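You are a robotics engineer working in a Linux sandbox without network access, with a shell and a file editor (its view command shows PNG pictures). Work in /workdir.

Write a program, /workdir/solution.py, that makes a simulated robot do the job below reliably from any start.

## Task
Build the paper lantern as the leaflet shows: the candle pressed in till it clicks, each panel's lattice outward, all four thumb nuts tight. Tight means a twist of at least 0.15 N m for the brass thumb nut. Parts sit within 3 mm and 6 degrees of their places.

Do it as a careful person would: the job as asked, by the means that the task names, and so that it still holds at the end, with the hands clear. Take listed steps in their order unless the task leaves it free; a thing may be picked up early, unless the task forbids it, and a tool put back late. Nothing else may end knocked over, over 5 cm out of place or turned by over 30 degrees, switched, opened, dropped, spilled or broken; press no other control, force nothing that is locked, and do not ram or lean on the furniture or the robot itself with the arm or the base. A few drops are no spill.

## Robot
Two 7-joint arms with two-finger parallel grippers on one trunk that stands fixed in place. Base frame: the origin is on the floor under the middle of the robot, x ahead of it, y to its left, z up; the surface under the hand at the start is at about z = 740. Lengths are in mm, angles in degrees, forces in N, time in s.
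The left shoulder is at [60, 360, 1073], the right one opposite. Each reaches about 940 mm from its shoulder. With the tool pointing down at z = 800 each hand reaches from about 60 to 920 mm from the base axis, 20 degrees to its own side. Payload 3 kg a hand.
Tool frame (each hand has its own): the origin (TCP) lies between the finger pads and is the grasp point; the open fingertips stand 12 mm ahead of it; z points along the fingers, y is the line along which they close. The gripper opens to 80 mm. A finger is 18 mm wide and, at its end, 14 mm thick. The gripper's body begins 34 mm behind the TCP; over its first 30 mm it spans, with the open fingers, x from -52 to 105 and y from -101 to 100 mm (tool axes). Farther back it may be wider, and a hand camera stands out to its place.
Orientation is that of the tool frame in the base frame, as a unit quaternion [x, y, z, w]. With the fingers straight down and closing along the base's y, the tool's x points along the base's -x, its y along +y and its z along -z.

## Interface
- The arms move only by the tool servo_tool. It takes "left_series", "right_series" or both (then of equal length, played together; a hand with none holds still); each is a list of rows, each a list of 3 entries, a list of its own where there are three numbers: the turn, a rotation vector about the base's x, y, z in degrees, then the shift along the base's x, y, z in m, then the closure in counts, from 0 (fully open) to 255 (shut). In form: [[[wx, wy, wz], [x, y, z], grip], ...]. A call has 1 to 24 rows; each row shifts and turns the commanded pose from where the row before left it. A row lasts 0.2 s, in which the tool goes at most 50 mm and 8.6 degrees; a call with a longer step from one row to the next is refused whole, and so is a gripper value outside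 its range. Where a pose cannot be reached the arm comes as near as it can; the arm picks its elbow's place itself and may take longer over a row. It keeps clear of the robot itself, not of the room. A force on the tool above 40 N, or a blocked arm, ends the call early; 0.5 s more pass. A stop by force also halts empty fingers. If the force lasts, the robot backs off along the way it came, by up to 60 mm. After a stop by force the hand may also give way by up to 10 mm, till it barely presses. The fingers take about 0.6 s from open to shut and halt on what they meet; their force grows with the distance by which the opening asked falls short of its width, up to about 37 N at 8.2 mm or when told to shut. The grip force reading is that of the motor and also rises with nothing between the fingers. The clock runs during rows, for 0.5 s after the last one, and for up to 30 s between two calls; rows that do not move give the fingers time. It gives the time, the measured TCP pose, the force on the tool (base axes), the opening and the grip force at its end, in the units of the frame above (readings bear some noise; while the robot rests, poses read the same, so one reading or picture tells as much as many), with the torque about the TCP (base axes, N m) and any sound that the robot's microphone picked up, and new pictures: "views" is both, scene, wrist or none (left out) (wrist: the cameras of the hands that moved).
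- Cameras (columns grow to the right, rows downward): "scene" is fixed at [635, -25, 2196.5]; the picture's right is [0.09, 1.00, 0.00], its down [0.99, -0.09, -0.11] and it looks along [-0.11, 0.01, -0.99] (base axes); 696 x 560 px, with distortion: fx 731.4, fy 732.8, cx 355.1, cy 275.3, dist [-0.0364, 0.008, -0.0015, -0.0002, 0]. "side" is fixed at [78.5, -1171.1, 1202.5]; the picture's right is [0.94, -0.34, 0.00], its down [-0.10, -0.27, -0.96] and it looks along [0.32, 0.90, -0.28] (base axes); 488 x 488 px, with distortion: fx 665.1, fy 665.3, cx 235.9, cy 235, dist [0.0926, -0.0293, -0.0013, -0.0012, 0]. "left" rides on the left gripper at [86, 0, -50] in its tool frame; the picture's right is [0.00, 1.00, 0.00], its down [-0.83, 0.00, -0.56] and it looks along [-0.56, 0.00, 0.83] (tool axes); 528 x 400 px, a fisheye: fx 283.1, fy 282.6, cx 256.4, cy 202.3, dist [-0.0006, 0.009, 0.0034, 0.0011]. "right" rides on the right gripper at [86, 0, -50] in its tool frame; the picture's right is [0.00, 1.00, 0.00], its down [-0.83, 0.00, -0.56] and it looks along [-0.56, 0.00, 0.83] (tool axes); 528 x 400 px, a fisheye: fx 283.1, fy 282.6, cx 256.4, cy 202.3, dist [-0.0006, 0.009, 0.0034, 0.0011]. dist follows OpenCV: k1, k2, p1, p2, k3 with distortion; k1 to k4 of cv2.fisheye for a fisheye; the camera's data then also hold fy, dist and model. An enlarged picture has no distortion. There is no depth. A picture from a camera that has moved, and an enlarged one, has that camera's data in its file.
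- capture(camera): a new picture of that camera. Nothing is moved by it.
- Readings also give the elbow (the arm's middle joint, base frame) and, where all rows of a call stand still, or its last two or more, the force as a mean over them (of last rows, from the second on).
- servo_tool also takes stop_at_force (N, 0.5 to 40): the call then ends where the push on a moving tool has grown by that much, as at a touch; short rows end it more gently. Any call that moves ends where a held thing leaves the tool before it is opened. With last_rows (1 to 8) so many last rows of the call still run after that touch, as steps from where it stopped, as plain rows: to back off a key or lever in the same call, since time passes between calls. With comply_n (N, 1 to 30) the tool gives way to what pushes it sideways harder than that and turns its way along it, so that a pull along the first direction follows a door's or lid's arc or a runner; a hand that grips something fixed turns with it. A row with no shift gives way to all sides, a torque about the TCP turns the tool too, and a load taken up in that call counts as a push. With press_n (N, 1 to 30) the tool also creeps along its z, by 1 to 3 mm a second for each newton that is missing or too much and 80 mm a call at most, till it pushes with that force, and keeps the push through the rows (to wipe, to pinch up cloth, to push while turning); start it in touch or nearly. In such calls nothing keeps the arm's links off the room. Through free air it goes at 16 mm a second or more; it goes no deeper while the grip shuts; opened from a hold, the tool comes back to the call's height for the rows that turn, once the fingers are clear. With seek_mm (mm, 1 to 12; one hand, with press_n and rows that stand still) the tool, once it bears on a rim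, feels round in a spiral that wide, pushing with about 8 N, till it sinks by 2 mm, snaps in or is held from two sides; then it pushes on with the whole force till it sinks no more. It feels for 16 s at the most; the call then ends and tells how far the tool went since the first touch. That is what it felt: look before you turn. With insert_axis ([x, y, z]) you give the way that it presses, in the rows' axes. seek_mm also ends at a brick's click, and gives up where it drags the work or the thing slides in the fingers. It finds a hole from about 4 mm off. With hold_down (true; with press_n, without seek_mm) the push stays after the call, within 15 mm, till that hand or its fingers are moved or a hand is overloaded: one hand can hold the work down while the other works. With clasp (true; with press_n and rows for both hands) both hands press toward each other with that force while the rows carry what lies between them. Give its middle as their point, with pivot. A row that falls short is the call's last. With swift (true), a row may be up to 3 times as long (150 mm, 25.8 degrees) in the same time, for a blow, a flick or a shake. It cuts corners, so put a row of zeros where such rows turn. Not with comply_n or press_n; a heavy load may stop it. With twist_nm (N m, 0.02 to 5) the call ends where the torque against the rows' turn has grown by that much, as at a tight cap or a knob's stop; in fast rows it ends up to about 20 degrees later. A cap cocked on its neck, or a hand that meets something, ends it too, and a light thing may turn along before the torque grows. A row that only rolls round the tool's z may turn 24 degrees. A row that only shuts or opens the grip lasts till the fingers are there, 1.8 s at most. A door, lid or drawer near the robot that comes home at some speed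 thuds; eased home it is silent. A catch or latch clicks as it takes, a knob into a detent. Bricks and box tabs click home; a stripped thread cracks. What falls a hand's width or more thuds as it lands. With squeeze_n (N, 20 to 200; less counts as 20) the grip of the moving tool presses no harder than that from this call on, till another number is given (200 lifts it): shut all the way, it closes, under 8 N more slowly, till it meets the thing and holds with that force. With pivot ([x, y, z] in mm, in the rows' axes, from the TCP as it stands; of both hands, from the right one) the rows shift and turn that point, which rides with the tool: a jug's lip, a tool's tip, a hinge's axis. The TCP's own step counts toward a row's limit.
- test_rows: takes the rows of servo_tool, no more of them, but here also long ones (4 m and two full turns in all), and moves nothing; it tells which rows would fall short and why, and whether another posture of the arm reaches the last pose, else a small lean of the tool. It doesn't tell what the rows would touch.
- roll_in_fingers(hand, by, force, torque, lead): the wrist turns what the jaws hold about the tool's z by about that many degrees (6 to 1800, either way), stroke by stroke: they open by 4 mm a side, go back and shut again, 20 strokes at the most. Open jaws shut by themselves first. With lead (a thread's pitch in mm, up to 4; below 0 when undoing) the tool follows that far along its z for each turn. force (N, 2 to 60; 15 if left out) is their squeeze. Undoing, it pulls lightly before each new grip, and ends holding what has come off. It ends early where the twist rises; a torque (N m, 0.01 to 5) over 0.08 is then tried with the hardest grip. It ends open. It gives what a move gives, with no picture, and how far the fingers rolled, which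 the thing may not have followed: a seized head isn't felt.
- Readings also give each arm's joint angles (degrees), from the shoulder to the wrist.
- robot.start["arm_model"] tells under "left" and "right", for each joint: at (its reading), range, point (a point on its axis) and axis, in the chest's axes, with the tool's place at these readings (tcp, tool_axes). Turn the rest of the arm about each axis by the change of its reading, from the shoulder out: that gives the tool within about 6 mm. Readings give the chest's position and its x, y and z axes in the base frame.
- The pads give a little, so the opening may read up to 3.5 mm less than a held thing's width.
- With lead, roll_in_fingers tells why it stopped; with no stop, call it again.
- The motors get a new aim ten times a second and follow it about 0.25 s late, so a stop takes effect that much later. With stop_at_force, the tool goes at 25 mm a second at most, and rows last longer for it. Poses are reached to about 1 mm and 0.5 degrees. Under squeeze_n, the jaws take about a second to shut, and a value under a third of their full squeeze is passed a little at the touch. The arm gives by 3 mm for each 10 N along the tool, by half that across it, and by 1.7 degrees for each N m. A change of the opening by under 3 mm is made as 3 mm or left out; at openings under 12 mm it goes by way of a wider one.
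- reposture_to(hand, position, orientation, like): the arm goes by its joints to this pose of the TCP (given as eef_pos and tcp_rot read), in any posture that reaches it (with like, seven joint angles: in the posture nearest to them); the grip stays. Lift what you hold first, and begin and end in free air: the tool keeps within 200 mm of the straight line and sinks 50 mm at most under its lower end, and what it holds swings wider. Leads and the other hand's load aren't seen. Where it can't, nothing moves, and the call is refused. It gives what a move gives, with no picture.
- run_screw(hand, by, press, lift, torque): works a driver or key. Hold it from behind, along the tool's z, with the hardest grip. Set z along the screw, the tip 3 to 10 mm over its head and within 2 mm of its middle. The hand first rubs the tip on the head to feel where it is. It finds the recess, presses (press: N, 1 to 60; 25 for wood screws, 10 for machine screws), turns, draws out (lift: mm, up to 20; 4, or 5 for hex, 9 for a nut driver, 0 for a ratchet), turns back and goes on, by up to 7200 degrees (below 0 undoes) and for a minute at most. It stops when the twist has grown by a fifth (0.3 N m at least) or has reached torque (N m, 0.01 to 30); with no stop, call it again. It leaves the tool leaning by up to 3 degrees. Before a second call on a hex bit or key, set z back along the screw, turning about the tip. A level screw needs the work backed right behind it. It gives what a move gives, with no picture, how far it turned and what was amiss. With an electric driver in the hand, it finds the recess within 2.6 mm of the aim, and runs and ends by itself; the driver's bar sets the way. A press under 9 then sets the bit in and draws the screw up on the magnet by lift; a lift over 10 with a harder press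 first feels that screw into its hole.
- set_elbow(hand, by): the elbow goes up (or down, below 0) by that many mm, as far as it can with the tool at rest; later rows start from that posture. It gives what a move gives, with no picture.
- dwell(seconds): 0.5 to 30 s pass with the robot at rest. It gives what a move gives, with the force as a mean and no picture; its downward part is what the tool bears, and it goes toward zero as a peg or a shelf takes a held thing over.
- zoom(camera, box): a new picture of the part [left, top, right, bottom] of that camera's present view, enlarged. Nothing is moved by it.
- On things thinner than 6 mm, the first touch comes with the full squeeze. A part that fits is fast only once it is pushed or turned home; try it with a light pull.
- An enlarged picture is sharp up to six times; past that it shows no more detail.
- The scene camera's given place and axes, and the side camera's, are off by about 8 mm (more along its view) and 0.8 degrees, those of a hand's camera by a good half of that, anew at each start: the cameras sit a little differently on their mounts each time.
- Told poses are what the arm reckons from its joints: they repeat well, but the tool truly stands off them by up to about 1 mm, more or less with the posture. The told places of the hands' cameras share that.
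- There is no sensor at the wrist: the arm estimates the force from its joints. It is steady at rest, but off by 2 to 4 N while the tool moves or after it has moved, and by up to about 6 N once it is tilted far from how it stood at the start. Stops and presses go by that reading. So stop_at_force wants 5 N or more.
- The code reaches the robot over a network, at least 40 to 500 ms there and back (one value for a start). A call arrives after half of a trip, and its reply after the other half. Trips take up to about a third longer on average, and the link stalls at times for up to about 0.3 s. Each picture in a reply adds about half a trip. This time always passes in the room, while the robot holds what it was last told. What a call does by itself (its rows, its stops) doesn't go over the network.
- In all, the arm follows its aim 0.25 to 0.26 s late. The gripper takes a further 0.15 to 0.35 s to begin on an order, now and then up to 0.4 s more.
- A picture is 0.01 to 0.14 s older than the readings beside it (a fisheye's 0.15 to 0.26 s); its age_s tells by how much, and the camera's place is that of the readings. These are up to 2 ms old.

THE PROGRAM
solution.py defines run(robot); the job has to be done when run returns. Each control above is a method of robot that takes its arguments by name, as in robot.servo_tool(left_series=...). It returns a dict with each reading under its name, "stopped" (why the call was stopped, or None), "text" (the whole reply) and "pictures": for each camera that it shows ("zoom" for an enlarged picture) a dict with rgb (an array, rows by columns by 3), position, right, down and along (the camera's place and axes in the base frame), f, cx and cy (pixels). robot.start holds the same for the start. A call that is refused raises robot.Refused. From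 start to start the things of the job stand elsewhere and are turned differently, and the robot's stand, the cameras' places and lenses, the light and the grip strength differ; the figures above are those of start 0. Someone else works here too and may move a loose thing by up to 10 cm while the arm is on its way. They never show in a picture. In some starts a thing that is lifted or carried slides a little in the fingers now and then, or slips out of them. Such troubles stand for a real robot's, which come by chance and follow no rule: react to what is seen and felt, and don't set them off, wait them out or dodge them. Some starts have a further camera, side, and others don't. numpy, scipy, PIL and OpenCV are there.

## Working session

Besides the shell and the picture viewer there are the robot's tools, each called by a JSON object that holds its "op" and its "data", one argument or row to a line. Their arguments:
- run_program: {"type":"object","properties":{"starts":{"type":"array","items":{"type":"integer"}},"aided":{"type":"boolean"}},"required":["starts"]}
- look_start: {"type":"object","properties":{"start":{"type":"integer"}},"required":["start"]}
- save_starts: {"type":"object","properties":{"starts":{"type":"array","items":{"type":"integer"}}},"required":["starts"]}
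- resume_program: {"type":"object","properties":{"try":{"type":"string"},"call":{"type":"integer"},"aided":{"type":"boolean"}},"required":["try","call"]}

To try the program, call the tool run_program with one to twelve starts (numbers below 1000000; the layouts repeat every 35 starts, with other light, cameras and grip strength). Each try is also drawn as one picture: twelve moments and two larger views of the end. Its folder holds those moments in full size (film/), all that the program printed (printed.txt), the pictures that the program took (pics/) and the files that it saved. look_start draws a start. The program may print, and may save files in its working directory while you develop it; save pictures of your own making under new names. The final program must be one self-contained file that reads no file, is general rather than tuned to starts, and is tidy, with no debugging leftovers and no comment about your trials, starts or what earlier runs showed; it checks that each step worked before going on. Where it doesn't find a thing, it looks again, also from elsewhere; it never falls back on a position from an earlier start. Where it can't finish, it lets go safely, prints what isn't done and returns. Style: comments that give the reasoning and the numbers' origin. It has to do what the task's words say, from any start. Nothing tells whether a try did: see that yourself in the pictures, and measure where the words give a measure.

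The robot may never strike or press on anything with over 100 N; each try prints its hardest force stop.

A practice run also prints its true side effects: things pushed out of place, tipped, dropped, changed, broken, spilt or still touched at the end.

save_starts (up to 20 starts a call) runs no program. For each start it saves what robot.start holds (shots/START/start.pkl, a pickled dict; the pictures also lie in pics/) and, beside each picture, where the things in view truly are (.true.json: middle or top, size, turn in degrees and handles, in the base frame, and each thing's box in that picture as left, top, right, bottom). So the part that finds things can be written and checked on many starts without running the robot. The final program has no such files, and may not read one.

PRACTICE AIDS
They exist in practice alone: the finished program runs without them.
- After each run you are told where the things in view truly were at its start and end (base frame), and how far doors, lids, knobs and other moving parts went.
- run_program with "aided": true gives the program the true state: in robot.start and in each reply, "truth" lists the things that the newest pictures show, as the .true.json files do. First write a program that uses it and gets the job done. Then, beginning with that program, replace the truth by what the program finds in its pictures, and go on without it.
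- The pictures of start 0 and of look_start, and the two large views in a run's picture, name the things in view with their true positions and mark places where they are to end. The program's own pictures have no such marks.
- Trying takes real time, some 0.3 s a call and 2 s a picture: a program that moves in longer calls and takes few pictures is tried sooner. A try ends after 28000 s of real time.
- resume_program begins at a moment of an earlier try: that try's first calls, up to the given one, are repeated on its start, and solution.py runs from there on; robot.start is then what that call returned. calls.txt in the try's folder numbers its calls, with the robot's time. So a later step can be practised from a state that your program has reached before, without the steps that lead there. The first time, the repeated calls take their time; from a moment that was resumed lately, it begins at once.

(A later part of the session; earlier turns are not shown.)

```bash
cd /workdir && cat src/d_arm* src/e_plan*
```

```text
# ---------------------------------------------------------------------------------------------
# An arm
# ---------------------------------------------------------------------------------------------

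UPPER_ARM, FOREARM = 327.0, 393.0   # from the arm's model
EASY_STRETCH, FULL_STRETCH = 708.0, 716.5   # straight, they make 719
STRIDE = 35.0                       # a row may go 50 mm and 8.6 degrees


class Setback(Exception):
    """A step did not work out; it may be tried again."""


def between(start, end, share):
    result = np.eye(4)
    result[:3, :3] = Rotation.from_rotvec(turn_between(start, end) * share, degrees=True).as_matrix() @ start[:3, :3]
    result[:3, 3] = start[:3, 3] + (end[:3, 3] - start[:3, 3]) * share
    return result


def line(start, end, step=STRIDE):
    """The poses on the straight way, one for each row."""
    count = int(max(np.linalg.norm(end[:3, 3] - start[:3, 3]) / step, np.linalg.norm(turn_between(start, end)) / 8)) + 1
    return [between(start, end, (k + 1) / count) for k in range(count)]


class Arm:
    def __init__(self, robot, name):
        self.robot, self.name = robot, name
        self.side = 1 if name == "left" else -1
        self.shoulder = np.array([60.0, 360.0 * self.side, 1073.0])
        self.parking = tool(400, 560 * self.side, 1120)      # out of the other arm's way and of its camera's sight
        self.hand = Thing("hand", np.eye(4), solids=[])      # holds what the fingers hold
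        self.mount = Thing("camera", MOUNT, solids=[])
        self.balance = self.lens = None
        self.own_view = self.tips = None                     # a picture of the fingertips, and their model
        self.closure = 0
        self.longest = EASY_STRETCH
        self.fork_radius = 50.5
        self.clicked = False                                 # whether a click has been heard yet
        self.stuck = False                                   # whether it has fallen short in its present posture
        self.read(robot.start)
        self.easy_posture = self.joints
        # Rows count from the pose last commanded, and the joints stick by up to 0.5 mm short of
        # that, so the commanded pose is kept apart from the measured one.
        self.aim = self.hand.pose

    def read(self, reply):
        measured = pose(*reply[self.name + "_eef_pos"])
        measured[:3, :3] = Rotation.from_quat(reply[self.name + "_tcp_rot"]).as_matrix()
        self.hand.pose = measured
        self.opening = reply[self.name + "_opening"]
        self.squeeze = reply[self.name + "_finger_force"]
        self.torque = np.array(reply[self.name + "_ft_torque"])
        self.joints = list(reply[self.name + "_joint angles"])
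        self.clicked |= "snap" in (reply.get("heard") or "")
        self.reply = reply

    def rows(self, path, start):
        return {self.name + "_series": [
            [turn_between(a, b).tolist(), ((b[:3, 3] - a[:3, 3]) / 1000).tolist(), self.closure]
            for a, b in zip([start, *path], path)]}

    def follow(self, path, **options):
        """Goes through these poses; gives why it was stopped, or None."""
        for first in range(0, len(path), 24):
            part = path[first:first + 24]
            self.read(self.robot.servo_tool(**self.rows(part, self.aim), **options))
            if self.reply["stopped"]:
                self.aim = self.hand.pose
                if "forearm" in self.reply["stopped"]:   # it needs more room than was reckoned
                    self.fork_radius = min(self.fork_radius + 10, 82)
                return self.reply["stopped"]
            self.aim = part[-1]
        return None

    def move(self, target, step=STRIDE, **options):
        return self.follow(line(self.aim, target, step), **options)

    def travel(self, path):
        """Along a way that is meant to be free, till the arm is at rest."""
        stopped = self.follow([*path, path[-1]])
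        if stopped:
            raise Setback(f"the {self.name} arm was stopped on its way: {stopped}")
        if np.linalg.norm(self.hand.pose[:3, 3] - self.aim[:3, 3]) > 8:
            self.aim, self.stuck = self.hand.pose, True
            raise Setback(f"the {self.name} arm fell short of its goal")

    def steer_to(self, target, point=(0, 0, 0), tolerance=0.35):
        """Brings a point that rides with the tool over its place at the target pose. The joints
        stick short of their aim, so the aim is shifted by most of what is still missing."""
        lag = self.aim[:3, 3] - self.hand.pose[:3, 3]
        aim = pose(*lag) @ target
        for _ in range(6):
            stopped = self.follow([*line(self.aim, aim, 10), aim])
            if stopped:
                raise Setback(f"the {self.name} arm was stopped while it lined up: {stopped}")
            miss = apply(target, point) - apply(self.hand.pose, point)
            if np.linalg.norm(miss[:2]) < tolerance:
                break
            aim = pose(*0.7 * miss.clip(-3, 3)) @ aim
        if np.linalg.norm(miss) > 5:
            self.aim, self.stuck = self.hand.pose, True
            raise Setback(f"the {self.name} arm fell short while it lined up")

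    def feel_along(self, shift, force, last=14.0):
        """Moves by this much or till it pushes with that force; tells whether it does. A stop comes
        0.25 s late, which adds 20 N at full speed, so the last mm are taken at 10 mm a second."""
        end = pose(*shift) @ self.aim
        near = between(self.aim, end, max(0.0, 1 - last / max(np.linalg.norm(shift), 1)))
        return self.follow(line(self.aim, near, 5) + line(near, end, 2), stop_at_force=force) is not None

    def sink_to(self, target, force, last=14.0):
        """Straight down to the target's height or till it pushes with that force; gives how far
        over the target it ended."""
        self.feel_along((0, 0, target[2, 3] - self.hand.pose[2, 3]), force, last)
        return self.hand.pose[2, 3] - target[2, 3]

    def open_to(self, width, **options):
        """The fingers may be so late to begin that the call ends before they are there."""
        self.closure = int(round(255 * (1 - width / 80)))
        for _ in range(3):
            self.follow([self.aim], **options)
            if abs(self.opening - width) < 3.2 or (self.opening > width and self.squeeze > 15):
                break

    def roll(self, by, torque):
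        """Turns a nut down its thread of 1 mm; gives why that ended early, if it did. The fingers end open."""
        self.read(self.robot.roll_in_fingers(hand=self.name, by=by, force=15, torque=torque, lead=1.0))
        self.aim, self.closure = self.hand.pose, int(255 * (1 - self.opening / 80))
        return self.reply["stopped"] or ""

    def wound_up(self):
        """With the upper arm upright, the first and third joints can run against each other to their
        ends, or the elbow can swing out backward."""
        return max(abs(self.joints[0]), abs(self.joints[2])) > 80 or self.joints[1] < -38

    def reposture(self, T):
        self.read(self.robot.reposture_to(hand=self.name, position=T[:3, 3].tolist(), like=self.easy_posture,
                                          orientation=Rotation.from_matrix(T[:3, :3]).as_quat().tolist()))
        self.aim, self.stuck = self.hand.pose, False

    def mean_torque(self):
        """About the vertical. A single reading is off by some 0.07 N m."""
        return np.mean([self.robot.dwell(seconds=0.5)[self.name + "_ft_torque"][2] for _ in range(6)])

    def outward(self, T):
        return unit(T[:2, 3] - self.shoulder[:2])

    def heading(self, T):
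        return np.degrees(np.arctan2(*self.outward(T)[::-1]))

    def wrist_turn(self, T):
        """About what the last joint reads at this pose: the tool's yaw against the arm's heading."""
        return (self.side * (tool_yaw(T) - self.heading(T)) + 225) % 360 - 225

    def wrist(self, T):
        """It lies 207 mm behind the TCP and from there 88 mm across the tool, toward the shoulder."""
        behind = T[:3, 3] - 207 * T[:3, 2]
        inward = self.shoulder - behind
        return behind + 88 * unit(inward - (inward @ T[:3, 2]) * T[:3, 2])

    def stretch(self, T):
        return np.linalg.norm(self.wrist(T) - self.shoulder)

    def reaches(self, T):
        """The last joint turns from -209 to 119 degrees, and the one before lets the tool point up
        to 33 degrees farther out than the forearm; some of that is spared."""
        if not (230 < self.stretch(T) < self.longest + 1 and -198 < self.wrist_turn(T) < 108):
            return False
        wrist, toward_elbow = self.forearm(T, 1.0)
        return toward_elbow @ unit(wrist - apply(T, (0, 0, -207))) > np.sin(np.radians(-22))

    def pulled_in(self, T):
        """The pose moved toward the shoulder as far as it takes to be in reach."""
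        return pose(*-1.1 * max(self.stretch(T) - self.longest + 2, 0) * self.outward(T)) @ T

    def forearm(self, T, share=0.7):
        """From the wrist toward the elbow, which is taken to stand at this share of its full height."""
        wrist = self.wrist(T)
        span, back = np.linalg.norm(self.shoulder - wrist), unit(self.shoulder - wrist)
        rise = share * np.arccos(min(1.0, (FOREARM ** 2 + span ** 2 - UPPER_ARM ** 2) / (2 * FOREARM * span)))
        return wrist, np.cos(rise) * back + np.sin(rise) * unit(np.array([0, 0, 1]) - back[2] * back)

    def fork(self, T):
        """The forearm holds the wrist from the robot's inner side: the middles of balls that make up
        that bulge. The arm picks its elbow's place itself, which swings them round the tool."""
        behind = T[:3, 3] - 207 * T[:3, 2]
        back = unit(self.wrist(T) - behind)
        inner = self.side * np.cross(back, T[:3, 2])
        swung = np.outer(np.exp(1j * np.radians([5, -10, -25])), [88, 88 + 40j, 88 + 80j]).ravel()
        return behind + np.outer(swung.real, back) + np.outer(swung.imag, inner)

    def across(self, start, end, bulge):
        """A way that turns the last joint within its range and bulges by this much (x, y)."""
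        first = self.wrist_turn(start)
        if distance(start, self.aim) < 1:   # near the joint's ends only its reading tells which of them it is
            first += 360 * round((self.joints[6] - first) / 360)
        turn = self.side * (self.wrist_turn(end) - first) + self.heading(end) - self.heading(start)
        unturned = turned(end, -turn)
        count = 1 + int(max((np.linalg.norm(end[:3, 3] - start[:3, 3]) + 3 * np.linalg.norm(bulge)) / STRIDE,
                            (abs(turn) + np.linalg.norm(turn_between(start, unturned))) / 8))
        way = []
        for share in np.arange(1, count + 1) / count:
            T = turned(between(start, unturned, share), turn * share)
            way.append(pose(*bulge * np.sin(np.pi * share)) @ T)
        return way

    def lookout(self, point, turn, height, short=86.0):
        """The upright tool at this wrist turn and height, its camera that far short of the point."""
        yaw = self.heading(pose(*point)) + self.side * turn
        return self.pulled_in(pose(*point[:2], height, yaw) @ tool(MOUNT[0, 3] - short, 0, 0))

    def would_follow(self, *legs):
        """The robot's own word on a way. It takes 24 rows and two full turns, so it is told every
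        few poses of each leg, and the leg's end."""
        step = max(3, 1 + sum(map(len, legs)) // (24 - len(legs)))
        path = [T for leg in legs for T in leg[::-step][::-1]]
        turns = np.cumsum([np.linalg.norm(turn_between(a, b)) for a, b in zip([self.aim, *path], path)])
        verdict = self.robot.test_rows(**self.rows(path[:np.searchsorted(turns, 700)], self.aim))
        return not any("fall short" in key for key in verdict)

    def view(self, picture):
        if self.balance is None:
            self.balance, self.lens = colour_balance(picture), Lens(picture)
        view = View(picture, self.mount, self.balance, hand_solids(self.opening))
        self.hand.pose = view.tool   # the camera's data tell it with more digits
        return view

    def look(self):
        return self.view(self.robot.capture(camera=self.name)["pictures"][self.name])

    def zoom(self, points, margin=8):
        """An enlarged picture of these points, or the wide one if they fill most of it."""
        lens = self.lens
        pixels = lens.project(apply(inverse(self.hand.pose @ self.mount.pose), points))
        pixels = np.clip(pixels, 0, lens.size)
        half = np.maximum(np.ptp(pixels, axis=0) / 2 + margin, 36)
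        if (half > 0.42 * lens.size).any():
            return self.look()
        middle = np.clip((pixels.min(0) + pixels.max(0)) / 2, half, lens.size - half)
        part = [int(v) for v in (*(middle - half), *(middle + half))]
        return self.view(self.robot.zoom(camera=self.name, box=part)["pictures"]["zoom"])
# ---------------------------------------------------------------------------------------------
# Choosing grips and ways
# ---------------------------------------------------------------------------------------------

CLEAR_HEIGHT = 948.0   # the lantern with a nut standing on a stud reaches up to 939
SLIDERS = ("post", "panel", "candle")   # these can slide some 15 mm in the fingers and still be held


def hand_boxes(opening):
    """The hand as boxes in the tool frame (x, |y| and z, each from and to), as measured in
    pictures. All but the fingers carry a margin of 4 mm."""
    inner = opening / 2
    return np.array([
        [-9.5, 9.5, inner, inner + 15, -5, 10.5], [-6, 6, inner, inner + 15, 10, 12],   # fingertips
        [-11, 11, inner, inner + 19, -10, -5], [-12, 12, inner, inner + 28, -34, -10],  # fingers
        [-21, 21, 0, 105, -110, -33], [-30, 30, 0, 105, -110, -43],                     # body
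        [70, 99, 0, 17, -110, -47], [28, 113, 0, 17, -110, -67],                        # camera
        [-57, -28, 0, 34, -110, -41],                                                   # plug
        [-68, 68, 0, 68, -270, -106]])                                                  # wrist


def box_gaps(points, boxes):
    """From the nearest of these points to the nearest of these boxes; 0 inside."""
    outside = np.maximum(boxes[:, None, 0::2] - points, points - boxes[:, None, 1::2]).clip(0)
    return np.sqrt((outside ** 2).sum(-1).min(initial=1e6))


def room(arm, T, opening, obstacles):
    """How far the hand and the forearm keep off the obstacles at this pose; 0 if they touch them
    or the table."""
    boxes = hand_boxes(opening)
    extremes = np.stack([boxes[:, 0:2], boxes[:, [3, 3]] * [-1, 1], boxes[:, 4:6]], 1) * T[2, :3, None]
    lowest = T[2, 3] + extremes.min(2).sum(1).min()
    if lowest < TABLE + 1:
        return 0.0
    obstacles = obstacles[obstacles[:, 2] > lowest - 25]
    wrist, toward_elbow = arm.forearm(T)
    along = np.clip((obstacles - wrist) @ toward_elbow, 0, FOREARM)
    forearm = np.linalg.norm(obstacles - wrist - np.outer(along, toward_elbow), axis=1).min(initial=1e3) - 75
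    fork = cdist(arm.fork(T), obstacles[obstacles[:, 2] > wrist[2] - 150]).min(initial=1e3) - arm.fork_radius
    local = apply(inverse(T), obstacles[np.linalg.norm(obstacles - T[:3, 3], axis=1) < 300])
    local[:, 1] = np.abs(local[:, 1])
    return max(0.0, min(forearm, fork, box_gaps(local, boxes)))


def column_room(arm, T, opening, obstacles, straight=25):
    """The least room on the way up from this pose, whose first part has to be straight."""
    if not (arm.reaches(T) and arm.reaches(raised(T, straight))):
        return 0.0
    least = np.inf
    for height in (0, 15, 35, 60, 90, 130, 180):
        least = min(least, room(arm, arm.pulled_in(raised(T, height)), opening, obstacles))
        if least == 0:
            break
    return least


def load_room(load, T, obstacles):
    """How far the box around a thing keeps off the obstacles when the thing is at this pose."""
    corners = np.concatenate([solid.corners for solid in load.solids])
    near = obstacles[np.linalg.norm(obstacles - T[:3, 3], axis=1) < 200]
    return box_gaps(apply(inverse(T), near), np.c_[corners.min(0), corners.max(0)].reshape(1, 6))


def route(arm, start, goal, opening, obstacles, load=None, grip=None):
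    """A clear way up, across and down, or None. load: what is held, with the tool at grip in its frame."""
    hang, floors = 35.0, [CLEAR_HEIGHT]
    slack = 2.4 if load is not None and load.kind in SLIDERS else 1
    if load is not None:
        corners = apply(inverse(load.pose @ grip), load.corners())
        hang = max(12.0, *(T[2, 3] - apply(T, corners)[:, 2].min() for T in (start, goal)))
        floors = [TABLE + 45, TABLE + 110, CLEAR_HEIGHT]   # what is carried low cannot fall far
    inward = -arm.outward(between(start, goal, 0.5))
    aside = unit(goal[:2, 3] - start[:2, 3])[::-1] * [1, -1]
    for floor in floors:
        up, over = (raised(T, max(floor + hang - T[2, 3], 0)) for T in (start, goal))
        rising, sinking = (line(a, b) if a[2, 3] != b[2, 3] else [] for a, b in ((start, up), (over, goal)))
        margin = 0 if floor == CLEAR_HEIGHT else 12
        for bulge in (0 * inward, 70 * inward, 60 * aside, -60 * aside, 150 * inward):
            middle = arm.across(up, over, bulge)
            way = [arm.pulled_in(T) for T in rising + middle + sinking]
            margins = [0] * len(rising) + [margin] * len(middle) + [0] * len(sinking)
            if all(room(arm, T, opening, obstacles) > least
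                   and (load is None or load_room(load, T @ inverse(grip), obstacles) > 2 + least * slack)
                   for T, least in zip(way, margins)):
                return way
    return None


class Grip:
    """A tool pose in a part's frame, the part's width there, and what speaks against this grip."""

    def __init__(self, place, width, cost):
        self.place, self.width, self.cost = place, width, cost
        self.opening = width + 14 if width > 5 else 12.5   # the panels stand close together


def grips(width, places, yaws, leans, frame=np.eye(4), cost=0.0):
    """Leaning, and gripping off the first place, are for where nothing else reaches."""
    return [Grip(frame @ tool(*place, yaw, lean), width,
                 cost + abs(lean) / 8 + np.linalg.norm(np.subtract(place, places[0])) / 25)
            for place in places for yaw in yaws for lean in leans]


def both_ways(*angles):
    return [0] + [sign * angle for angle in angles for sign in (-1, 1)]


ALL_ROUND = range(0, 360, 15)
LYING = pose(z=18, pitch=90) @ pose(z=-CANDLE_LENGTH / 2)   # the candle on its side, seen from the table
# The fingertips stand 12 mm ahead of the TCP: these heights keep them 3 mm off what lies below.
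GRIPS = {
    "base": [grip for lean in both_ways(10, 20)   # by the cup, which is so low that all its height is needed
             for grip in grips(44, [(0, 0, BASE_TOP + 12.5 + abs(lean) / 8)], ALL_ROUND, [lean])],
    "post": grips(20, [(0, 0, POST_LENGTH - 8)], (0, 90, 180, 270), both_ways(8, 16, 24, 32, 40)),
    # A deep grip is the safer one. The camera has to look past the panel's end, to see its lower corner.
    "panel": [grip for depth, cost in ((15, 0), (9, 1.5), (4.5, 4)) for grip in
              grips(4.5, [(x, 0, PANEL_HEIGHT - depth) for x in both_ways(15, 30)], (0, 180), both_ways(8, 16, 24, 32), cost=cost)
              if abs((grip.place @ MOUNT)[0, 3]) > 70],
    "frame": [grip for side in (0, 90, 180, 270) for grip in
              grips(26, [(x, 62, 15.5) for x in both_ways(20)], (0, 180), both_ways(10, 20), pose(yaw=side))],
    "nut": grips(23, [(0, 0, 15), (0, 0, 18.5)], ALL_ROUND, [0]),   # upright, to be turned about the tool's axis
    # Taken at a slant while it lies, the candle comes upright at the opposite slant.
    "candle": [Grip(tool(-1, 0, 35, 0, lean), 36, abs(lean - 45) / 8) for lean in (45, 40, 50)]
    + grips(36, [(0, 0, 42)], range(0, 360, 30), both_ways(20), cost=2),   # if it has landed on its foot
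}
# For merely moving a part to a better place. Beside the posts the hand may have room only along
# the candle; it is then taken by its ends, above the wick.
ANY_GRIPS = {
    "nut": grips(23, [(0, 0, 16)], ALL_ROUND, both_ways(10, 20, 30))
    + [Grip(pose(yaw=yaw) @ tool(-7 * np.sign(lean), 0, 17, 0, lean), 23, abs(lean) / 8 + 1)   # with the very tips
       for yaw in ALL_ROUND for lean in (30, -30, -36, -42)],
    "candle": [Grip(inverse(LYING) @ pose(x, 0, 18, roll=roll) @ tool(0, 0, 0, yaw, lean) @ pose(z=-1 - abs(roll) / 6),
                    36, abs(lean) / 8 + abs(x) / 8 + abs(roll) / 5)
               for x in both_ways(17) for roll in both_ways(12, 24) for yaw in (0, 180) for lean in both_ways(15, 30, 42)]
    + [Grip(inverse(LYING) @ pose(z=18) @ tool(0, 0, 0, yaw, lean) @ pose(z=-15.5), CANDLE_LENGTH, 3 + abs(lean) / 8)
       for yaw in (90, 270) for lean in both_ways(15, 30, 42)],
    "frame": GRIPS["frame"],
}
TIPPING = (-46, 32)   # the leans at which the plug and the camera just clear the table
# Heights over its seat at which a part is lined up: just over where it first meets anything.
# A post may have slid; a panel has to pass the studs' tips first, then the tops of the grooves.
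LINE_UP = {"candle": (28,), "post": (44, 24), "panel": (158, 134), "frame": (27,), "nut": (16,)}


def grips_as_it_lies(nut, leans):
    """Grips across a nut's flange, however it lies. With the tool at a slant the fingers stay a
    little short, so that their tips still clear the table when the slant is reversed."""
    axis, middle = nut.pose[:3, 2], apply(nut.pose, (0, 0, 10.5))
    yaws = range(0, 360, 20) if abs(axis[2]) > 0.7 else np.degrees(np.arctan2(axis[1], axis[0])) + np.array([0, 180])
    floor = nut.corners()[:, 2].min()
    return [Grip(inverse(nut.pose) @ pose(*middle[:2], floor, yaw) @ tool(-4 * np.sign(lean), 0, 16, 0, lean), 23, abs(lean) / 20)
            for yaw in yaws for lean in leans]


class Seat(Thing):
    """Where a part is to go, in the lantern, a stand or on the table, and what speaks against this place."""

    def __init__(self, place, holder=None, cost=0.0):
        super().__init__("seat", place, holder, [])
        self.cost = cost
        self.in_lantern = holder is not None and holder.kind == "base"

    def heights(self, kind):
        return LINE_UP[kind] if self.in_lantern or kind == "post" else (25,)

    def taking(self, thing, grip):
        return self


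class TiltedSeat(Seat):
    """Its place is that of the tool: the part is set on the table below, as it then hangs."""

    def taking(self, thing, grip):
        place = self.place @ inverse(grip.place)
        lowest = min(apply(place, solid.corners)[:, 2].min() for solid in thing.solids)
        if tilt_of(place) < tilt_of(thing.pose) - 65:
            return Seat(raised(place, TABLE - lowest), cost=self.cost)
        return None


def plans_for(arm, thing, choices, seats, obstacles, tried):
    """Ways (cost, grip, seat) in which this arm can take the thing and set it down. A grip that has
    been tried on it counts as worse."""
    plans = []
    costs = {grip: grip.cost + 1.2 * tried.count((arm, thing, grip)) for grip in choices}
    for grip in sorted(choices, key=costs.get):
        if plans and costs[grip] > min(plan[0] for plan in plans):
            break
        start = thing.pose @ grip.place
        start_room = column_room(arm, start, grip.opening, obstacles)
        for seat in filter(None, [seat.taking(thing, grip) for seat in seats if start_room > 0]):
            end = seat.pose @ grip.place
            end_room = column_room(arm, end, grip.opening, obstacles, seat.heights(thing.kind)[0])
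            if end_room > 0:
                # Room counts most; then a short way for the last joint, well within its range.
                turns = np.array([arm.wrist_turn(start), arm.wrist_turn(end)]) + 40
                strain = np.ptp(turns) / 300 + (np.abs(turns) / 400 + (np.abs(turns) - 100).clip(0) / 80).sum()
                plans.append((costs[grip] + seat.cost + 5 / (1 + start_room) + 5 / (1 + end_room) + strain, grip, seat))
    return plans
```

```bash
cd /workdir && cat src/f_bench*
```

```text
# ---------------------------------------------------------------------------------------------
# What is where on the table
# ---------------------------------------------------------------------------------------------

ON_TABLE = (5, 5, 0.4, 0, 0, 4)   # a single picture tells heights less well than the arm does
# How far a part may be off its place in what holds it, along and about its own axes.
PLAY = {"post": (0.5, 0.5, 0, 0.5, 0.5, 2), "panel": (2, 0.5, 0, 2, 0, 1), "frame": (1, 1, 0, 0, 0, 1),
        "candle": (1, 1, 0, 1, 1, 0), "nut": (0.5, 0.5, 0, 0, 0, 0)}
# The ways in which a part can come to lie.
RESTING = {"base": [pose()], "frame": [pose()], "candle": [pose(pitch=90), pose()], "post": [pose(pitch=90)],
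           "panel": [pose(roll=90), pose(roll=-90)], "nut": [pose(), pose(roll=180), pose(pitch=90)]}
SEEN = 0.55   # the share of its edges that a part shows where it truly is; a wrong place gives 0.3 or less
SURE = 0.8    # with this share, no better place need be looked for


class Bench:
    """The parts, the room around them, and the arms' ways through it."""

    def __init__(self, robot):
        self.robot = robot
        self.arms = [Arm(robot, "right"), Arm(robot, "left")]
        self.things = []
        self.heights = np.zeros(GRID.shape[:2])      # of whatever else stands on the table, cell by cell
        self.clutter = np.empty((0, 3))              # its surface
        self.table = np.ones(GRID.shape[:2], bool)   # the cells that are bare, or bear one of the things
        self.bare = self.table.copy()                # those that no view shows as anything but bare
        self.field = self.table.copy()               # the cells where the middle of a part may be
        self.overview = []
        self.base = None
        self.calibrated = self.surveyed = False

    def of_kind(self, kind):
        return [thing for thing in self.things if thing.kind == kind]

    def group(self, thing):
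        return [thing] + [other for other in self.things if other.sits_in(thing)]

    def others(self, thing):
        return [other for other in self.things if other is not thing and not other.sits_in(thing)]

    def load(self, arm):
        return next((thing for thing in self.things if thing.holder is arm.hand), None)

    def surfaces(self, things):
        return np.concatenate([self.clutter] + [apply(thing.pose, solid.surface) for thing in things for solid in thing.solids])

    def obstacles(self, without=None):
        return self.surfaces(self.others(without))

    # ---- Ways

    def go(self, arm, goal):
        """An arm that falls short gets a better posture and a second try."""
        if not arm.stuck:
            try:
                return self.go_by_rows(arm, goal)
            except Setback:
                if not arm.stuck:
                    raise
        self.unwind(arm)
        return self.go_by_rows(arm, goal)

    def go_by_rows(self, arm, goal):
        if np.linalg.norm(goal[:3, 3] - arm.aim[:3, 3]) < 6 and np.linalg.norm(turn_between(goal, arm.aim)) < 4:
            return
        load = self.load(arm)
        grip = None if load is None else inverse(load.place)
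        opening = max(arm.opening, 80 * (1 - arm.closure / 255))
        way = route(arm, arm.aim, goal, opening, self.obstacles(arm.hand), load, grip)
        if way is None:
            raise Setback(f"the {arm.name} arm has no clear way")
        arm.travel(way)

    def unwind(self, arm):
        """By its joints to its parking place. It begins high up, as the tool may sink by 50 mm."""
        lowest = CLEAR_HEIGHT + 50 + (35 if self.load(arm) is None else 130)
        if arm.aim[2, 3] < lowest:
            arm.follow([arm.pulled_in(T) for T in line(arm.aim, raised(arm.aim, lowest + 40 - arm.aim[2, 3]), 20)])
            arm.aim = arm.hand.pose
        if arm.aim[2, 3] < lowest:
            raise Setback(f"the {arm.name} arm can't rise")
        arm.reposture(raised(arm.parking, max(lowest - arm.parking[2, 3], 0)))

    def park(self, arm):
        self.go(arm, arm.parking)
        if arm.wound_up():
            self.unwind(arm)

    def use(self, arm):
        for other in self.arms:
            if other is not arm:
                self.park(other)
        return arm

    def nearest_arm(self, T):
        return min(self.arms, key=lambda arm: np.linalg.norm(T[:2, 3] - arm.shoulder[:2]))

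    # ---- Looking around

    def look_around(self, shift=0):
        """Wide views of all the table from high up: each hand looks at its own side, into the
        distance and at the middle."""
        views = []
        for arm in self.arms:
            self.use(arm)
            for x, y, lean in ((560, 290, -20), (740, 230, 0), (630, 50, -20)):
                self.go(arm, arm.pulled_in(tool(x - shift, (y + shift) * arm.side, 1200, lean=lean)))
                views.append(arm.look())
        return views

    def chart(self, smallest):
        """Whatever the overview shows neither as table nor as a known thing, and at least this wide,
        is foreign."""
        green, shown = [], []
        for view in self.overview:
            rows, columns, seen = view.look_up(grid_at(TABLE), view.uncovered(self.things))
            green.append(seen & (view.materials[rows, columns, GREEN] > 0.5))
            shown.append(seen)
        bare = np.any(green, 0)
        self.bare = bare & (np.sum(green, 0) == np.sum(shown, 0))
        shown = np.any(shown, 0)
        foreign = ndimage.binary_opening(shown & ~bare, np.ones([int(smallest / CELL)] * 2))
        near_things = np.any([self.gap_to(thing) < 30 for thing in self.things], 0)
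        patches = ndimage.label(ndimage.binary_opening(bare, np.ones((5, 5))))[0]
        top = np.argwhere(patches == 1 + np.bincount(patches.ravel(), minlength=2)[1:].argmax())
        top = self.filled(top) & ~foreign
        self.table = top & (shown | near_things)
        if smallest > 60:   # wider than the small parts, which may be yet to find
            self.field = ndimage.binary_erosion(top, iterations=4)
        # Neither shadows, nor nuts, nor the floor before the table are in the way.
        self.raise_clutter(ndimage.binary_opening(foreign, np.ones((10, 10))) & (np.cumsum(bare, 0) > 10))

    def raise_clutter(self, cells):
        """The height of what covers these cells isn't seen. The leaflet, the one thing over 280 mm
        wide, rises from its near edge at 60 degrees and to 280 mm; the rest is taken to be like it,
        but 90 mm high at its edge."""
        rows = np.arange(len(GRID))[:, None]
        heights = 90 + 1.75 * CELL * (rows - np.maximum.accumulate(rows * ~cells, 0))
        leaflet = ndimage.binary_opening(cells, np.ones((16, 56)))
        columns = np.flatnonzero(leaflet.any(0))[12:-12]
        if len(columns):
            edge = np.polyval(np.polyfit(columns, cells[:, columns].argmax(0), 1), np.arange(cells.shape[1]))
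            heights = np.where(ndimage.binary_dilation(leaflet, iterations=20), 30 + 1.75 * CELL * (rows - edge).clip(0), heights)
        self.heights = np.minimum(heights, 280) * cells
        heights = self.heights[::3, ::3]
        inner = ndimage.minimum_filter(heights, 3)
        self.clutter = np.concatenate([grid_at(TABLE + z)[::3, ::3][(heights >= z) & (inner < z + 20)]
                                       for z in range(10, 290, 20)])

    @staticmethod
    def filled(cells):
        """The cells within the convex outline of these."""
        outline = cv2.convexHull(np.round(cells[:, ::-1]).astype(np.int32).copy())
        return cv2.fillConvexPoly(np.zeros(GRID.shape[:2], np.uint8), outline, 1) > 0

    def gap_to(self, thing):
        """From each cell to the thing's outline, as seen from above."""
        return ndimage.distance_transform_edt(~self.filled((thing.corners()[:, :2] - GRID[0, 0]) / CELL)) * CELL

    def survey(self):
        """Finds the base, learns from it how the cameras sit, then finds the rest from large to small."""
        self.things, self.calibrated = [], False
        self.overview = self.look_around()
        self.chart(200)
        self.base = self.add(Thing("base", pose(z=TABLE)))
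        for arm in self.arms[::-1]:
            self.view_fingertips(self.use(arm))
            self.calibrate(arm)
        self.calibrated = True
        post_stand, panel_stand = Thing("post stand", pose(z=TABLE)), Thing("panel stand", pose(z=TABLE, yaw=-90))
        self.add(post_stand, *[Thing("post", pose(30 * i, 30 * j, 28), post_stand) for i, j in CORNERS])
        self.add(panel_stand, *[Thing("panel", pose(0, y, 8), panel_stand) for y in (-60, -20, 20, 60)])
        self.add(Thing("frame", pose(z=TABLE)))
        self.chart(75)
        self.add(Thing("candle", pose(z=TABLE) @ LYING))
        for _ in range(4):   # a nut that the posts hide is looked for again when its turn comes
            nut = Thing("nut", pose(z=TABLE))
            if self.spot(self.overview, nut, self.field):
                self.things.append(nut)
        self.chart(20)
        self.surveyed = True

    def backdrop(self, T, points, cells, things):
        """The share of these points (tool frame) that a hand's camera sees against these cells."""
        origin = (T @ MOUNT)[:3, 3]
        rays = unit(apply(T, points) - origin)
        spots = origin + rays * ((TABLE - origin[2]) / rays[:, 2:])
        return (cells[cell_at(spots)] & (cast(origin, rays, things)[0] == GREEN)).mean()

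    def view_fingertips(self, arm):
        """A camera sits on its mount some 5 mm and half a degree off what is told. Its own
        fingertips show it where it is. The tool leans back to have the bare table behind them."""
        arm.open_to(70)
        around = [(9, side * y, z) for side in (-1, 1) for y in range(28, 58, 4) for z in range(-10, 22, 4)]
        places = [tool(x, y * arm.side, 1030, lean=-40) for x in range(350, 650, 40) for y in range(0, 500, 40)]
        places = [T for T in places if arm.reaches(T) and room(arm, T, 70, self.obstacles()) > 30]
        for _ in range(3):
            best = max(places, key=lambda T: self.backdrop(T, around, self.bare, self.things))
            places = [T for T in places if distance(T, best) > 70]
            self.go(arm, best)
            arm.mount.pose = MOUNT
            arm.own_view = view = arm.zoom(fingertips(arm.hand.pose, arm.opening).corners(), 20)
            arm.tips, view.screens = fingertips(view.tool, arm.opening), []
            if fit([view], [(arm.mount, (4, 4, 4, 0, 0, 1), np.eye(4))], [], 12, [arm.tips])[0] > 0.8:
                return
        raise Setback(f"the {arm.name} camera doesn't show its fingertips plainly")

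    def calibrate(self, arm):
        """Views of the base from all sides, from near and far, show how the camera is turned."""
        views = []
        low = 985 if self.calibrated else 1040   # at first the tall things are not known
        for lookout in ((0, 1120, 200), (90, low), (0, low, 60), (-90, low), (-180, 1050)):
            self.go(arm, arm.lookout(self.base.middle(), *lookout))
            views.append(arm.zoom(self.base.corners()))
        self.base.settle()
        before = arm.mount.pose
        turn, shift = (arm.mount, (0, 0, 0, 0.6, 0.6, 0.2), np.eye(4)), (arm.mount, (4, 4, 4, 0, 0, 0), np.eye(4))
        for span in (12, 2):
            agreement = [fit(views, [(self.base, (5, 5, 0, 0, 0, 3)), turn], self.things, span, [self.base])[0],
                         fit([arm.own_view], [shift], [], 2, [arm.tips])[0]]
        if min(agreement) < SEEN:
            arm.mount.pose = before
            raise Setback(f"the {arm.name} camera's views don't agree")

    # ---- Finding and measuring one thing

    def measure(self, views, thing, span=6, least=SEEN):
        """Fits the thing, and what it stands in, to the views; gives the share of its edges that
        they show there, or 0 if that is too little."""
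        chain = [thing]
        while chain[-1].holder is not None:
            chain.append(chain[-1].holder)
        root = chain.pop()
        if root.kind.endswith("stand"):   # the neighbours lean within their play too
            chain = self.group(root)[1:]
        movers = [root, *chain]
        parts = [thing] + [part for part in self.group(root) if part is not thing]
        start, best = root.place, (0.0, [part.place for part in movers])
        # A panel leans to one side of its slot or the other, by as much as it is thick at its top.
        for lean in (0, -2, 2) if thing.kind == "panel" and root.kind == "panel stand" else (0,):
            root.place = start
            for part in movers:
                part.settle()
            thing.place = thing.place @ pose(roll=lean)
            unknowns = [(root, (4,) * 6 if root.aloft else ON_TABLE, pose(*root.middle()))]
            unknowns += [(part, PLAY[part.kind]) for part in chain]
            share = fit(views, unknowns, self.things, span, parts)[0]
            root.settle()
            if share > max(least, best[0]):
                best = share, [part.place for part in movers]
            if share > SURE:
                break
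        for part, place in zip(movers, best[1]):
            part.place = place
        return best[0]

    def spot(self, views, thing, where):
        """Searches these cells for a thing that stands on the table; tells whether it is there."""
        others, best = self.others(thing), (0.0, thing.pose)
        least = 0.75 if thing.kind in ("candle", "nut") else 0.65   # few edges are more easily matched by chance
        for other in others:
            if other.holder is None and other.kind != "frame":
                where = where & (self.gap_to(other) > CELL)
        # The leaflet may hide a thing from one camera, and from far off the two differ by a few mm.
        each = [[view for view in views if view.mount is arm.mount] for arm in self.arms]
        for some in [views] + each * all(each):
            for _ in search(some, self.group(thing), others, where):
                for own in filter(None, each[::-self.nearest_arm(thing.pose).side]):
                    share = self.measure(own, thing, 8, least)
                    if share > SURE:
                        return True
                    if share > best[0]:
                        best = share, thing.pose
            if best[0]:
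                break
        thing.pose = best[1]
        return best[0] > 0

    def add(self, thing, *contents):
        """Finds a new thing in the overview, or else in views from elsewhere."""
        self.things += [thing, *contents]
        try:
            if not self.spot(self.overview, thing, self.field):
                self.find_anywhere(thing)
        except Setback:
            del self.things[self.things.index(thing):]
            raise
        return thing

    def find_anywhere(self, thing):
        for shift in (100, -60):
            if self.spot(self.look_around(shift), thing, self.field):
                return
        raise Setback(f"the {thing.kind} is not to be seen")

    def find_again(self, arm, thing):
        """For a thing that isn't where it was: someone may have moved it by up to 100 mm."""
        while thing.holder is not None:
            thing = thing.holder
        middle, views = thing.middle(), []
        near = self.field & cells_near(middle, 160)
        for turn in (0, -70, 70):
            self.go(arm, arm.lookout(middle, turn, 1120))
            views.append(arm.look())
            if self.spot(views, thing, near):
                return
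        if self.load(arm):
            raise Setback(f"the {thing.kind} is not where it was")
        self.find_anywhere(thing)

    # ---- Finding a part that has fallen

    def miss(self, thing):
        """Till it is found, its model lies on the floor, where it is in nobody's way."""
        middle = thing.middle()
        thing.holder, thing.place = None, pose(*middle[:2])

    def missing(self):
        return [thing for thing in self.things if thing.pose[2, 3] == 0]

    def views_from(self, lookouts, sight=None):
        """Views from those of these lookouts that the arm nearest to them gets to."""
        arm, views = self.use(self.nearest_arm(pose(*np.mean([lookout[0] for lookout in lookouts], 0)))), []
        for lookout in lookouts:
            place = arm.lookout(*lookout)
            if arm.reaches(place) and place[0, 3] > 260 and room(arm, place, 80, self.obstacles()) > 5:
                self.go(arm, place)
                views.append(arm.look() if sight is None else arm.zoom(sight, 20))
        return views

    def identify(self, thing):
        """Looks closely at what may be the thing and tries each way of lying; tells whether one fits."""
        middle, sight = thing.middle(), thing.corners()
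        self.miss(thing)
        height = max(middle[2] + 150, 985 + 80 * (np.ptp(sight, axis=0).max() > 100))
        views = self.views_from([(middle, turn, height, 60) for turn in (30, -50, -130)], sight)
        surprises = [view.surprise(self.things) for view in views]
        best = (0.7, None, False)
        for thing.aloft in (False, True):
            for rest in RESTING[thing.kind] if views and best[0] < 0.85 else []:
                hunt(views, surprises, thing, rest, cells_near(middle, 25), thing.aloft)
                share = self.measure(views, thing, 5) - 0.05 * thing.aloft
                if share > best[0]:
                    best = share, thing.pose, thing.aloft
        thing.place, thing.aloft = pose(*middle[:2]) if best[1] is None else best[1], best[2]
        return best[1] is not None

    def look_for(self, thing, seats):
        """Finds a missing part: in one of these seats, or else ever farther from where it was lost."""
        lost, decoys = thing.place, []
        point = lost[:3, 3]
        for radius, lookouts in ((220, [(point, turn, 1080) for turn in (30, -50, -130)]),
                                 (380, [(point + (140 * i, 140 * j, 0), -30, 1100) for i, j in CORNERS]), (900, None)):
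            views = self.views_from(lookouts) if lookouts else self.look_around()
            for seat in seats if views else []:
                thing.sit(seat)
                if self.measure([view for view in views if view.mount is views[0].mount], thing, 8, 0.7):
                    return True
            for _ in range(3 if views else 0):
                thing.holder, thing.place = None, lost
                surprises = [view.surprise(self.things + decoys) for view in views]
                score, thing.place = max(((hunt(views, surprises, thing, rest, self.field & cells_near(point, radius), True),
                                           thing.place) for rest in RESTING[thing.kind]), key=lambda entry: entry[0])
                decoy = Thing(thing.kind, thing.place)
                if score < 0.3:
                    break
                if self.identify(thing):
                    return True
                decoys.append(decoy)
            thing.holder, thing.place = None, lost
        return False
```

```bash
cd /workdir && sed -n 1,270p src/g_job*
```

```text
# ---------------------------------------------------------------------------------------------
# Taking a part and setting it down
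# ---------------------------------------------------------------------------------------------

# Over its grip, where the hand stops to measure a part. A large one is checked again from close by.
HOVER = {"base": 150, "candle": 70, "post": 60, "panel": 60, "frame": 120, "nut": 70}
# How a part may lie in the fingers other than planned, along and about the tool's axes.
IN_HAND = {"base": (1.5, 0.5, 1, 1, 1, 3), "candle": (2, 0.4, 2, 0.5, 3, 0.5), "post": (2, 0.4, 1.5, 0.3, 2, 0.3),
           "panel": (0.7, 0.7, 0.3, 0.4, 0.5, 0.1), "frame": (1, 1, 1, 1, 1, 1), "nut": (1.5, 0.5, 1.5, 0, 0, 0)}
# With no more than this left to go, a part is in and may be let go.
NEARLY_HOME = {"candle": 3, "post": 7, "panel": 20, "frame": 5, "nut": 7}
ON_THREAD = 6.0   # a nut that has caught its thread has some 5 mm to go, one on the stud's tip 7
# Where a part is tried when it doesn't go in at the measured place.
NUDGES = [(0, 0), (0, 0), (1, 0), (-1, 0), (0, 1), (0, -1)]


class NoWay(Setback):
    """No grip takes a part from where it is to where it belongs."""


class Lost(Setback):
    """A part has left the fingers."""


class Regrip(Setback):
    """A part lies in the fingers so that it had better be put back and taken anew."""


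class GiveUp(Exception):
    """The job cannot be finished."""


class Fitter(Bench):
    def __init__(self, robot):
        super().__init__(robot)
        self.work_spot, self.way_made = None, False
        self.grip = self.origin = self.goal = None   # of the part that was taken last
        self.tried = []

    def plan(self, things, choices, seats):
        """The best arm, thing, grip and seat. seats: gives the seats for an arm and a thing."""
        plans = []
        for thing in things:
            obstacles = self.obstacles(thing)
            for arm in self.arms:
                if np.linalg.norm(thing.pose[:2, 3] - arm.shoulder[:2]) < 950:
                    plans += [(*plan, arm, thing)
                              for plan in plans_for(arm, thing, choices, seats(arm, thing), obstacles, self.tried)]
        for _, grip, seat, arm, thing in sorted(plans, key=lambda plan: plan[0])[:12]:
            start, end, kind = thing.pose @ grip.place, seat.pose @ grip.place, thing.kind
            lifted, lined_up = raised(start, self.lift(thing)), raised(end, seat.heights(kind)[0])
            coming = route(arm, arm.aim, arm.pulled_in(raised(start, HOVER[kind])), grip.opening, self.obstacles())
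            going = route(arm, lifted, lined_up, grip.width, self.obstacles(thing), thing, grip.place)
            if coming and going and self.use(arm).would_follow(coming, [start], going, [raised(end, -4)]):
                return arm, thing, grip, seat
        raise NoWay(f"no grip takes the {things[0].kind} to its place")

    def lift(self, thing):
        """How far a part has to rise to be free of what it stands in."""
        return LINE_UP[thing.kind][0] if thing.sits_in(self.base) else 25

    def inspect(self, arm, thing):
        """Measures a part from where the hand is; tells whether it is there."""
        view = arm.zoom(thing.corners(), 14)
        if not self.measure([view], thing):
            return False
        if thing.kind == "post" and thing.holder:
            turn = groove_turn([view], thing, self.things)
            if turn is None:
                turn = self.look_over(arm, thing, groove_turn, [(turn, 1000, 86) for turn in (0, -90, 80)])
            thing.turn_round(turn)
        return True

    def look_over(self, arm, thing, judge, lookouts):
        """Looks at a part from one place after another till the views tell which way round it is."""
        views = []
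        for lookout in lookouts:
            self.go(arm, arm.lookout(thing.middle(), *lookout))
            views = views * (thing.kind == "post") + [arm.zoom(thing.corners(), 14)]   # a post shows two faces at a time
            if not self.measure(views[-1:], thing):
                self.find_again(arm, thing)
                views = []
            turn = judge(views, thing, self.things)
            if turn is not None:
                return turn
        raise Setback(f"the views don't tell which way round the {thing.kind} is")

    def approach(self, things, choices, seats):
        """Brings a hand over one of the things, till the picture from there agrees with the plan."""
        measured = None
        for _ in range(6):
            arm, thing, grip, seat = self.plan(things, choices, seats)
            kind, planned = thing.kind, thing.pose
            arm.open_to(grip.opening)
            hover = arm.pulled_in(raised(planned @ grip.place, HOVER[kind]))
            if np.linalg.norm(hover[:3, 3] - arm.aim[:3, 3]) > 10 or np.abs(turn_between(hover, arm.aim)).max() > 8:
                self.go(arm, hover)
            elif measured is thing:
                return arm, thing, grip, seat
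            if not self.inspect(arm, thing):
                self.find_again(arm, thing)
                if kind == "candle":   # its wick has to be looked for anew
                    raise Setback("the candle has been moved")
                continue
            measured = thing
            if distance(planned, thing.pose) < 2 and np.abs(turn_between(planned, thing.pose)).max() < 5:
                return arm, thing, grip, seat
        raise Setback(f"the {kind} doesn't stay where it is seen")

    def grasp(self, arm, thing, grip):
        """Shuts the fingers on a part; gives the way out. One in a slot is approached and drawn
        along its own lean, or it would drag its stand."""
        kind, target = thing.kind, thing.pose @ grip.place
        axis = thing.pose[:3, 2] if thing.holder else np.array([0.0, 0.0, 1.0])
        arm.steer_to(pose(*22 * axis) @ target, tolerance=0.7)
        if HOVER[kind] > 100 and not self.measure([arm.zoom(thing.corners())], thing, 3, 0.3):
            raise Setback(f"the {kind} is no longer where it was measured")
        if arm.feel_along(target[:3, 3] - arm.hand.pose[:3, 3], 8, 8):
            raise Setback(f"the fingers met something on their way to the {kind}")
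        arm.open_to(0, squeeze_n=25 if kind == "candle" else 200)   # wax is spared the full grip
        if abs(arm.opening - grip.width) > 3.5:
            arm.open_to(grip.opening)
            raise Setback(f"the fingers closed to {arm.opening} mm, not on the {kind}")
        return axis

    def take(self, things, choices, seats):
        """Picks one of the things up; gives the arm, the thing and its seat."""
        arm, thing, grip, seat = self.approach(things, choices, seats)
        target, height = thing.pose @ grip.place, self.lift(thing)
        self.tried.append((arm, thing, grip))
        axis = self.grasp(arm, thing, grip)
        self.grip, self.goal, self.origin = grip, seat, Seat(thing.home if thing.holder else thing.place, thing.holder)
        thing.aloft = False
        # The pads centre the part between them and square it; along them it stays as it stood.
        offset = apply(inverse(target), arm.hand.pose[:3, 3]) * [1, 0, 1]
        thing.holder, thing.place = arm.hand, pose(*-offset) @ inverse(grip.place)
        gripped_at = arm.aim
        arm.travel(line(gripped_at, pose(*height * axis) @ gripped_at, 8))
        middle = thing.middle()
        if thing.kind != "panel" and not (self.gauge_load(arm, thing) and middle[2] - thing.middle()[2] < 5):
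            self.check_hold(arm)
            arm.feel_along(gripped_at[:3, 3] - arm.aim[:3, 3], 6)
            self.release(arm, thing, self.origin)
            raise Setback(f"the {thing.kind} did not lie in the fingers as it should")
        return arm, thing, seat

    def aimed(self, seat):
        """The seat, shifted and turned with the posts around it, which have play in their sockets."""
        tops = np.array([apply(post.place, (0, 0, POST_LENGTH))[:2] for post in self.posts_at(seat)])
        if not len(tops):
            return seat.pose
        places = PITCH * np.sign(tops)
        a, b = places - places.mean(0), tops - tops.mean(0)
        turn = np.degrees(np.arctan2((a[:, 0] * b[:, 1] - a[:, 1] * b[:, 0]).sum(), (a * b).sum()))
        return self.base.pose @ pose(*(tops - places).mean(0)) @ turned(seat.place, turn)

    def posts_at(self, seat):
        return [post for post in self.of_kind("post")
                if post.holder is seat.holder is self.base and distance(post.pose, seat.pose) < 95]

    def look_across(self, arm, nut, sight):
        """One view hardly tells how far off a stud is, and the nut has to meet it within 1.5 mm.
        This is a second, from a quarter turn round; the nut has moved since, so it is masked."""
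        start = arm.aim
        aside = min((turned(start, turn) for turn in (90, -90)), key=lambda T: abs(arm.wrist_turn(T) + 45))
        arm.travel(line(start, aside))
        view = arm.zoom(sight)
        view.screens.append(Thing("hand", nut.pose, solids=[drum(HAND, 18, (-1, 4)), drum(HAND, 27, (3, 18.5))]))
        arm.travel(line(aside, start))
        return view

    def find_stud(self, views, post, frame):
        """A stud has 1 mm of play in the frame's hole. Puts the post's model right under it."""
        hole = min((frame.pose @ pose(PITCH * i, PITCH * j) for i, j in CORNERS), key=lambda T: distance(T, post.pose))
        stud = Thing("stud", pose(*hole[:2, 3], post.pose[2, 3], yaw_of(post.pose)))
        share = fit(views, [(stud, (0.7, 0.7, 0, 0, 0, 0))], self.others(post), 2)[0]
        post.pose = stud.pose
        return share > SEEN

    def line_up(self, arm, thing, seat):
        """Measures the held part and its seat in the same picture, so that the camera's errors
        cancel; tells for each of the two whether it is seen."""
        kind, holder, posts = thing.kind, seat.holder, self.posts_at(seat)
        # A panel shows badly here, and so does what the camera sees level, in shade against the
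        # room: these have been gauged before.
        gauged = kind == "panel" or (arm.aim @ MOUNT)[2, 2] > -0.35
        if kind == "panel" and posts:
            sight = np.concatenate([apply(post.pose, [(14 * i, 14 * j, z) for i, j in CORNERS for z in (100, STUD_TOP)])
                                    for post in posts])
        else:
            sight = np.r_[thing.corners(), apply(seat.pose, [(28 * i, 28 * j, 0) for i, j in CORNERS])]
        views = [self.look_across(arm, thing, sight)] if kind == "nut" else []
        views.append(arm.zoom(sight))
        if kind == "post" and not gauged:
            self.gauge(views, arm, thing)
        loose = posts + [frame for frame in self.of_kind("frame") if frame.holder is holder and frame is not thing]
        before = [(part, part.place) for part in (thing, holder, *loose)]
        for part in (holder, *loose):
            part.settle()
        unknowns = [(holder, (2, 2, 2 if len(views) > 1 else 0.4, 0, 0, 1))] + [(part, PLAY[part.kind]) for part in loose]
        if not gauged:
            unknowns.append((thing, IN_HAND[kind], arm.hand.pose))
        parts = [thing, *self.group(holder)]
        shares = dict(zip(parts, fit(views, unknowns, self.things, 4, parts)))
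        held = shares[thing] > SEEN or (gauged and kind != "panel")
        there = max(shares[part] for part in posts or [holder]) > SEEN
        if kind == "nut":
            there = shares[loose[-1]] > 0.45 and self.find_stud(views, *loose)
        holder.settle()
        for part, place in before:
            if not (held if part is thing else there):
                part.place = place
        return held, there

    def gauge(self, views, arm, thing):
        """Fits a part to how it lies in the fingers, where it may have turned or slid down; gives
        the share of its edges that the views show, or 0 if that is too little."""
        start, best = thing.pose, (0.0, thing.pose)
        wide = np.maximum(IN_HAND[thing.kind], (4, 0, 4, 0, 4 * (thing.kind != "nut"), 0))
        tries = [(0, IN_HAND[thing.kind], 3), (0, wide, 12)]
        for slide, freedom, span in tries + [(slide, wide, 5) for slide in (7, 14, 21) if thing.kind in SLIDERS]:
            thing.pose = raised(start, -slide)
            share = fit(views, [(thing, freedom, arm.hand.pose)], self.things, span)[0]
            if share > max(SEEN, best[0] + 0.04):
                best = share, thing.pose
            if best[0] > (0.96 if thing.kind in SLIDERS else 0.85):
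                break
        thing.pose = best[1]
        return best[0]

    def gauge_load(self, arm, thing):
        """Takes the pictures for that. A panel is tried both ways round as well."""
        views = [arm.zoom(np.r_[thing.corners(), thing.corners() - (0, 0, 18 * (thing.kind in SLIDERS))])]
        if thing.kind != "panel":
            return self.gauge(views, arm, thing)
        end = 54 * np.sign(apply(inverse(thing.pose), views[0].camera[:3, 3])[0])   # its lower edge is seen end on
        views.append(arm.zoom(apply(thing.pose, [(end, -6, -18), (end, 6, -18), (end, 0, 60), (1.1 * end, 0, 0)])))
        share, place = self.gauge(views, arm, thing), thing.place
        if share < 0.92:
            thing.place = place @ pose(yaw=180)
            if self.gauge(views, arm, thing) > share + 0.12:
                self.origin.turn_round(180)
                raise Regrip("the panel's lattice is on its other face")
            thing.place = place
        return share

    def show_to_camera(self, arm, thing, seat):
        """Gauges a part against the bare table, where it shows well."""
        over, obstacles = raised(seat.pose @ inverse(thing.place), 190), self.obstacles(thing)
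        if thing.kind == "panel":
            seen = apply(thing.place, [(x, y, z) for x in (-60, 60) for y in (-12, 12) for z in (0, 40, 80)])
            seen = seen[seen[:, 0] > seen[:, 0].mean()]   # the camera's end of it
        else:
            over = tool(*over[:2, 3], CLEAR_HEIGHT + 60, tool_yaw(over), -20)
            seen = apply(inverse(arm.hand.pose), thing.corners())

        def merit(T):
            clear = arm.reaches(T) and min(room(arm, T, arm.opening, obstacles),
                                           load_room(thing, T @ thing.place, obstacles)) > 15
            return self.backdrop(T, seen, self.table, self.others(thing)) + 2 * clear - (distance(T, over) + distance(T, arm.aim)) / 4000

        self.go(arm, max((pose(x, y) @ over for x in range(-180, 181, 60) for y in range(-180, 181, 60)), key=merit))
        if not self.gauge_load(arm, thing):
            raise Setback(f"the {thing.kind} is not seen in the fingers")

    def lower(self, arm, thing, seat, nudge, again):
        """One go at setting the held part into its seat; tells whether it is in."""
        kind, heights = thing.kind, seat.heights(thing.kind)
        if kind == "panel" or (again and (seat.pose @ inverse(thing.place) @ MOUNT)[2, 2] > -0.35):
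            self.show_to_camera(arm, thing, seat)
```

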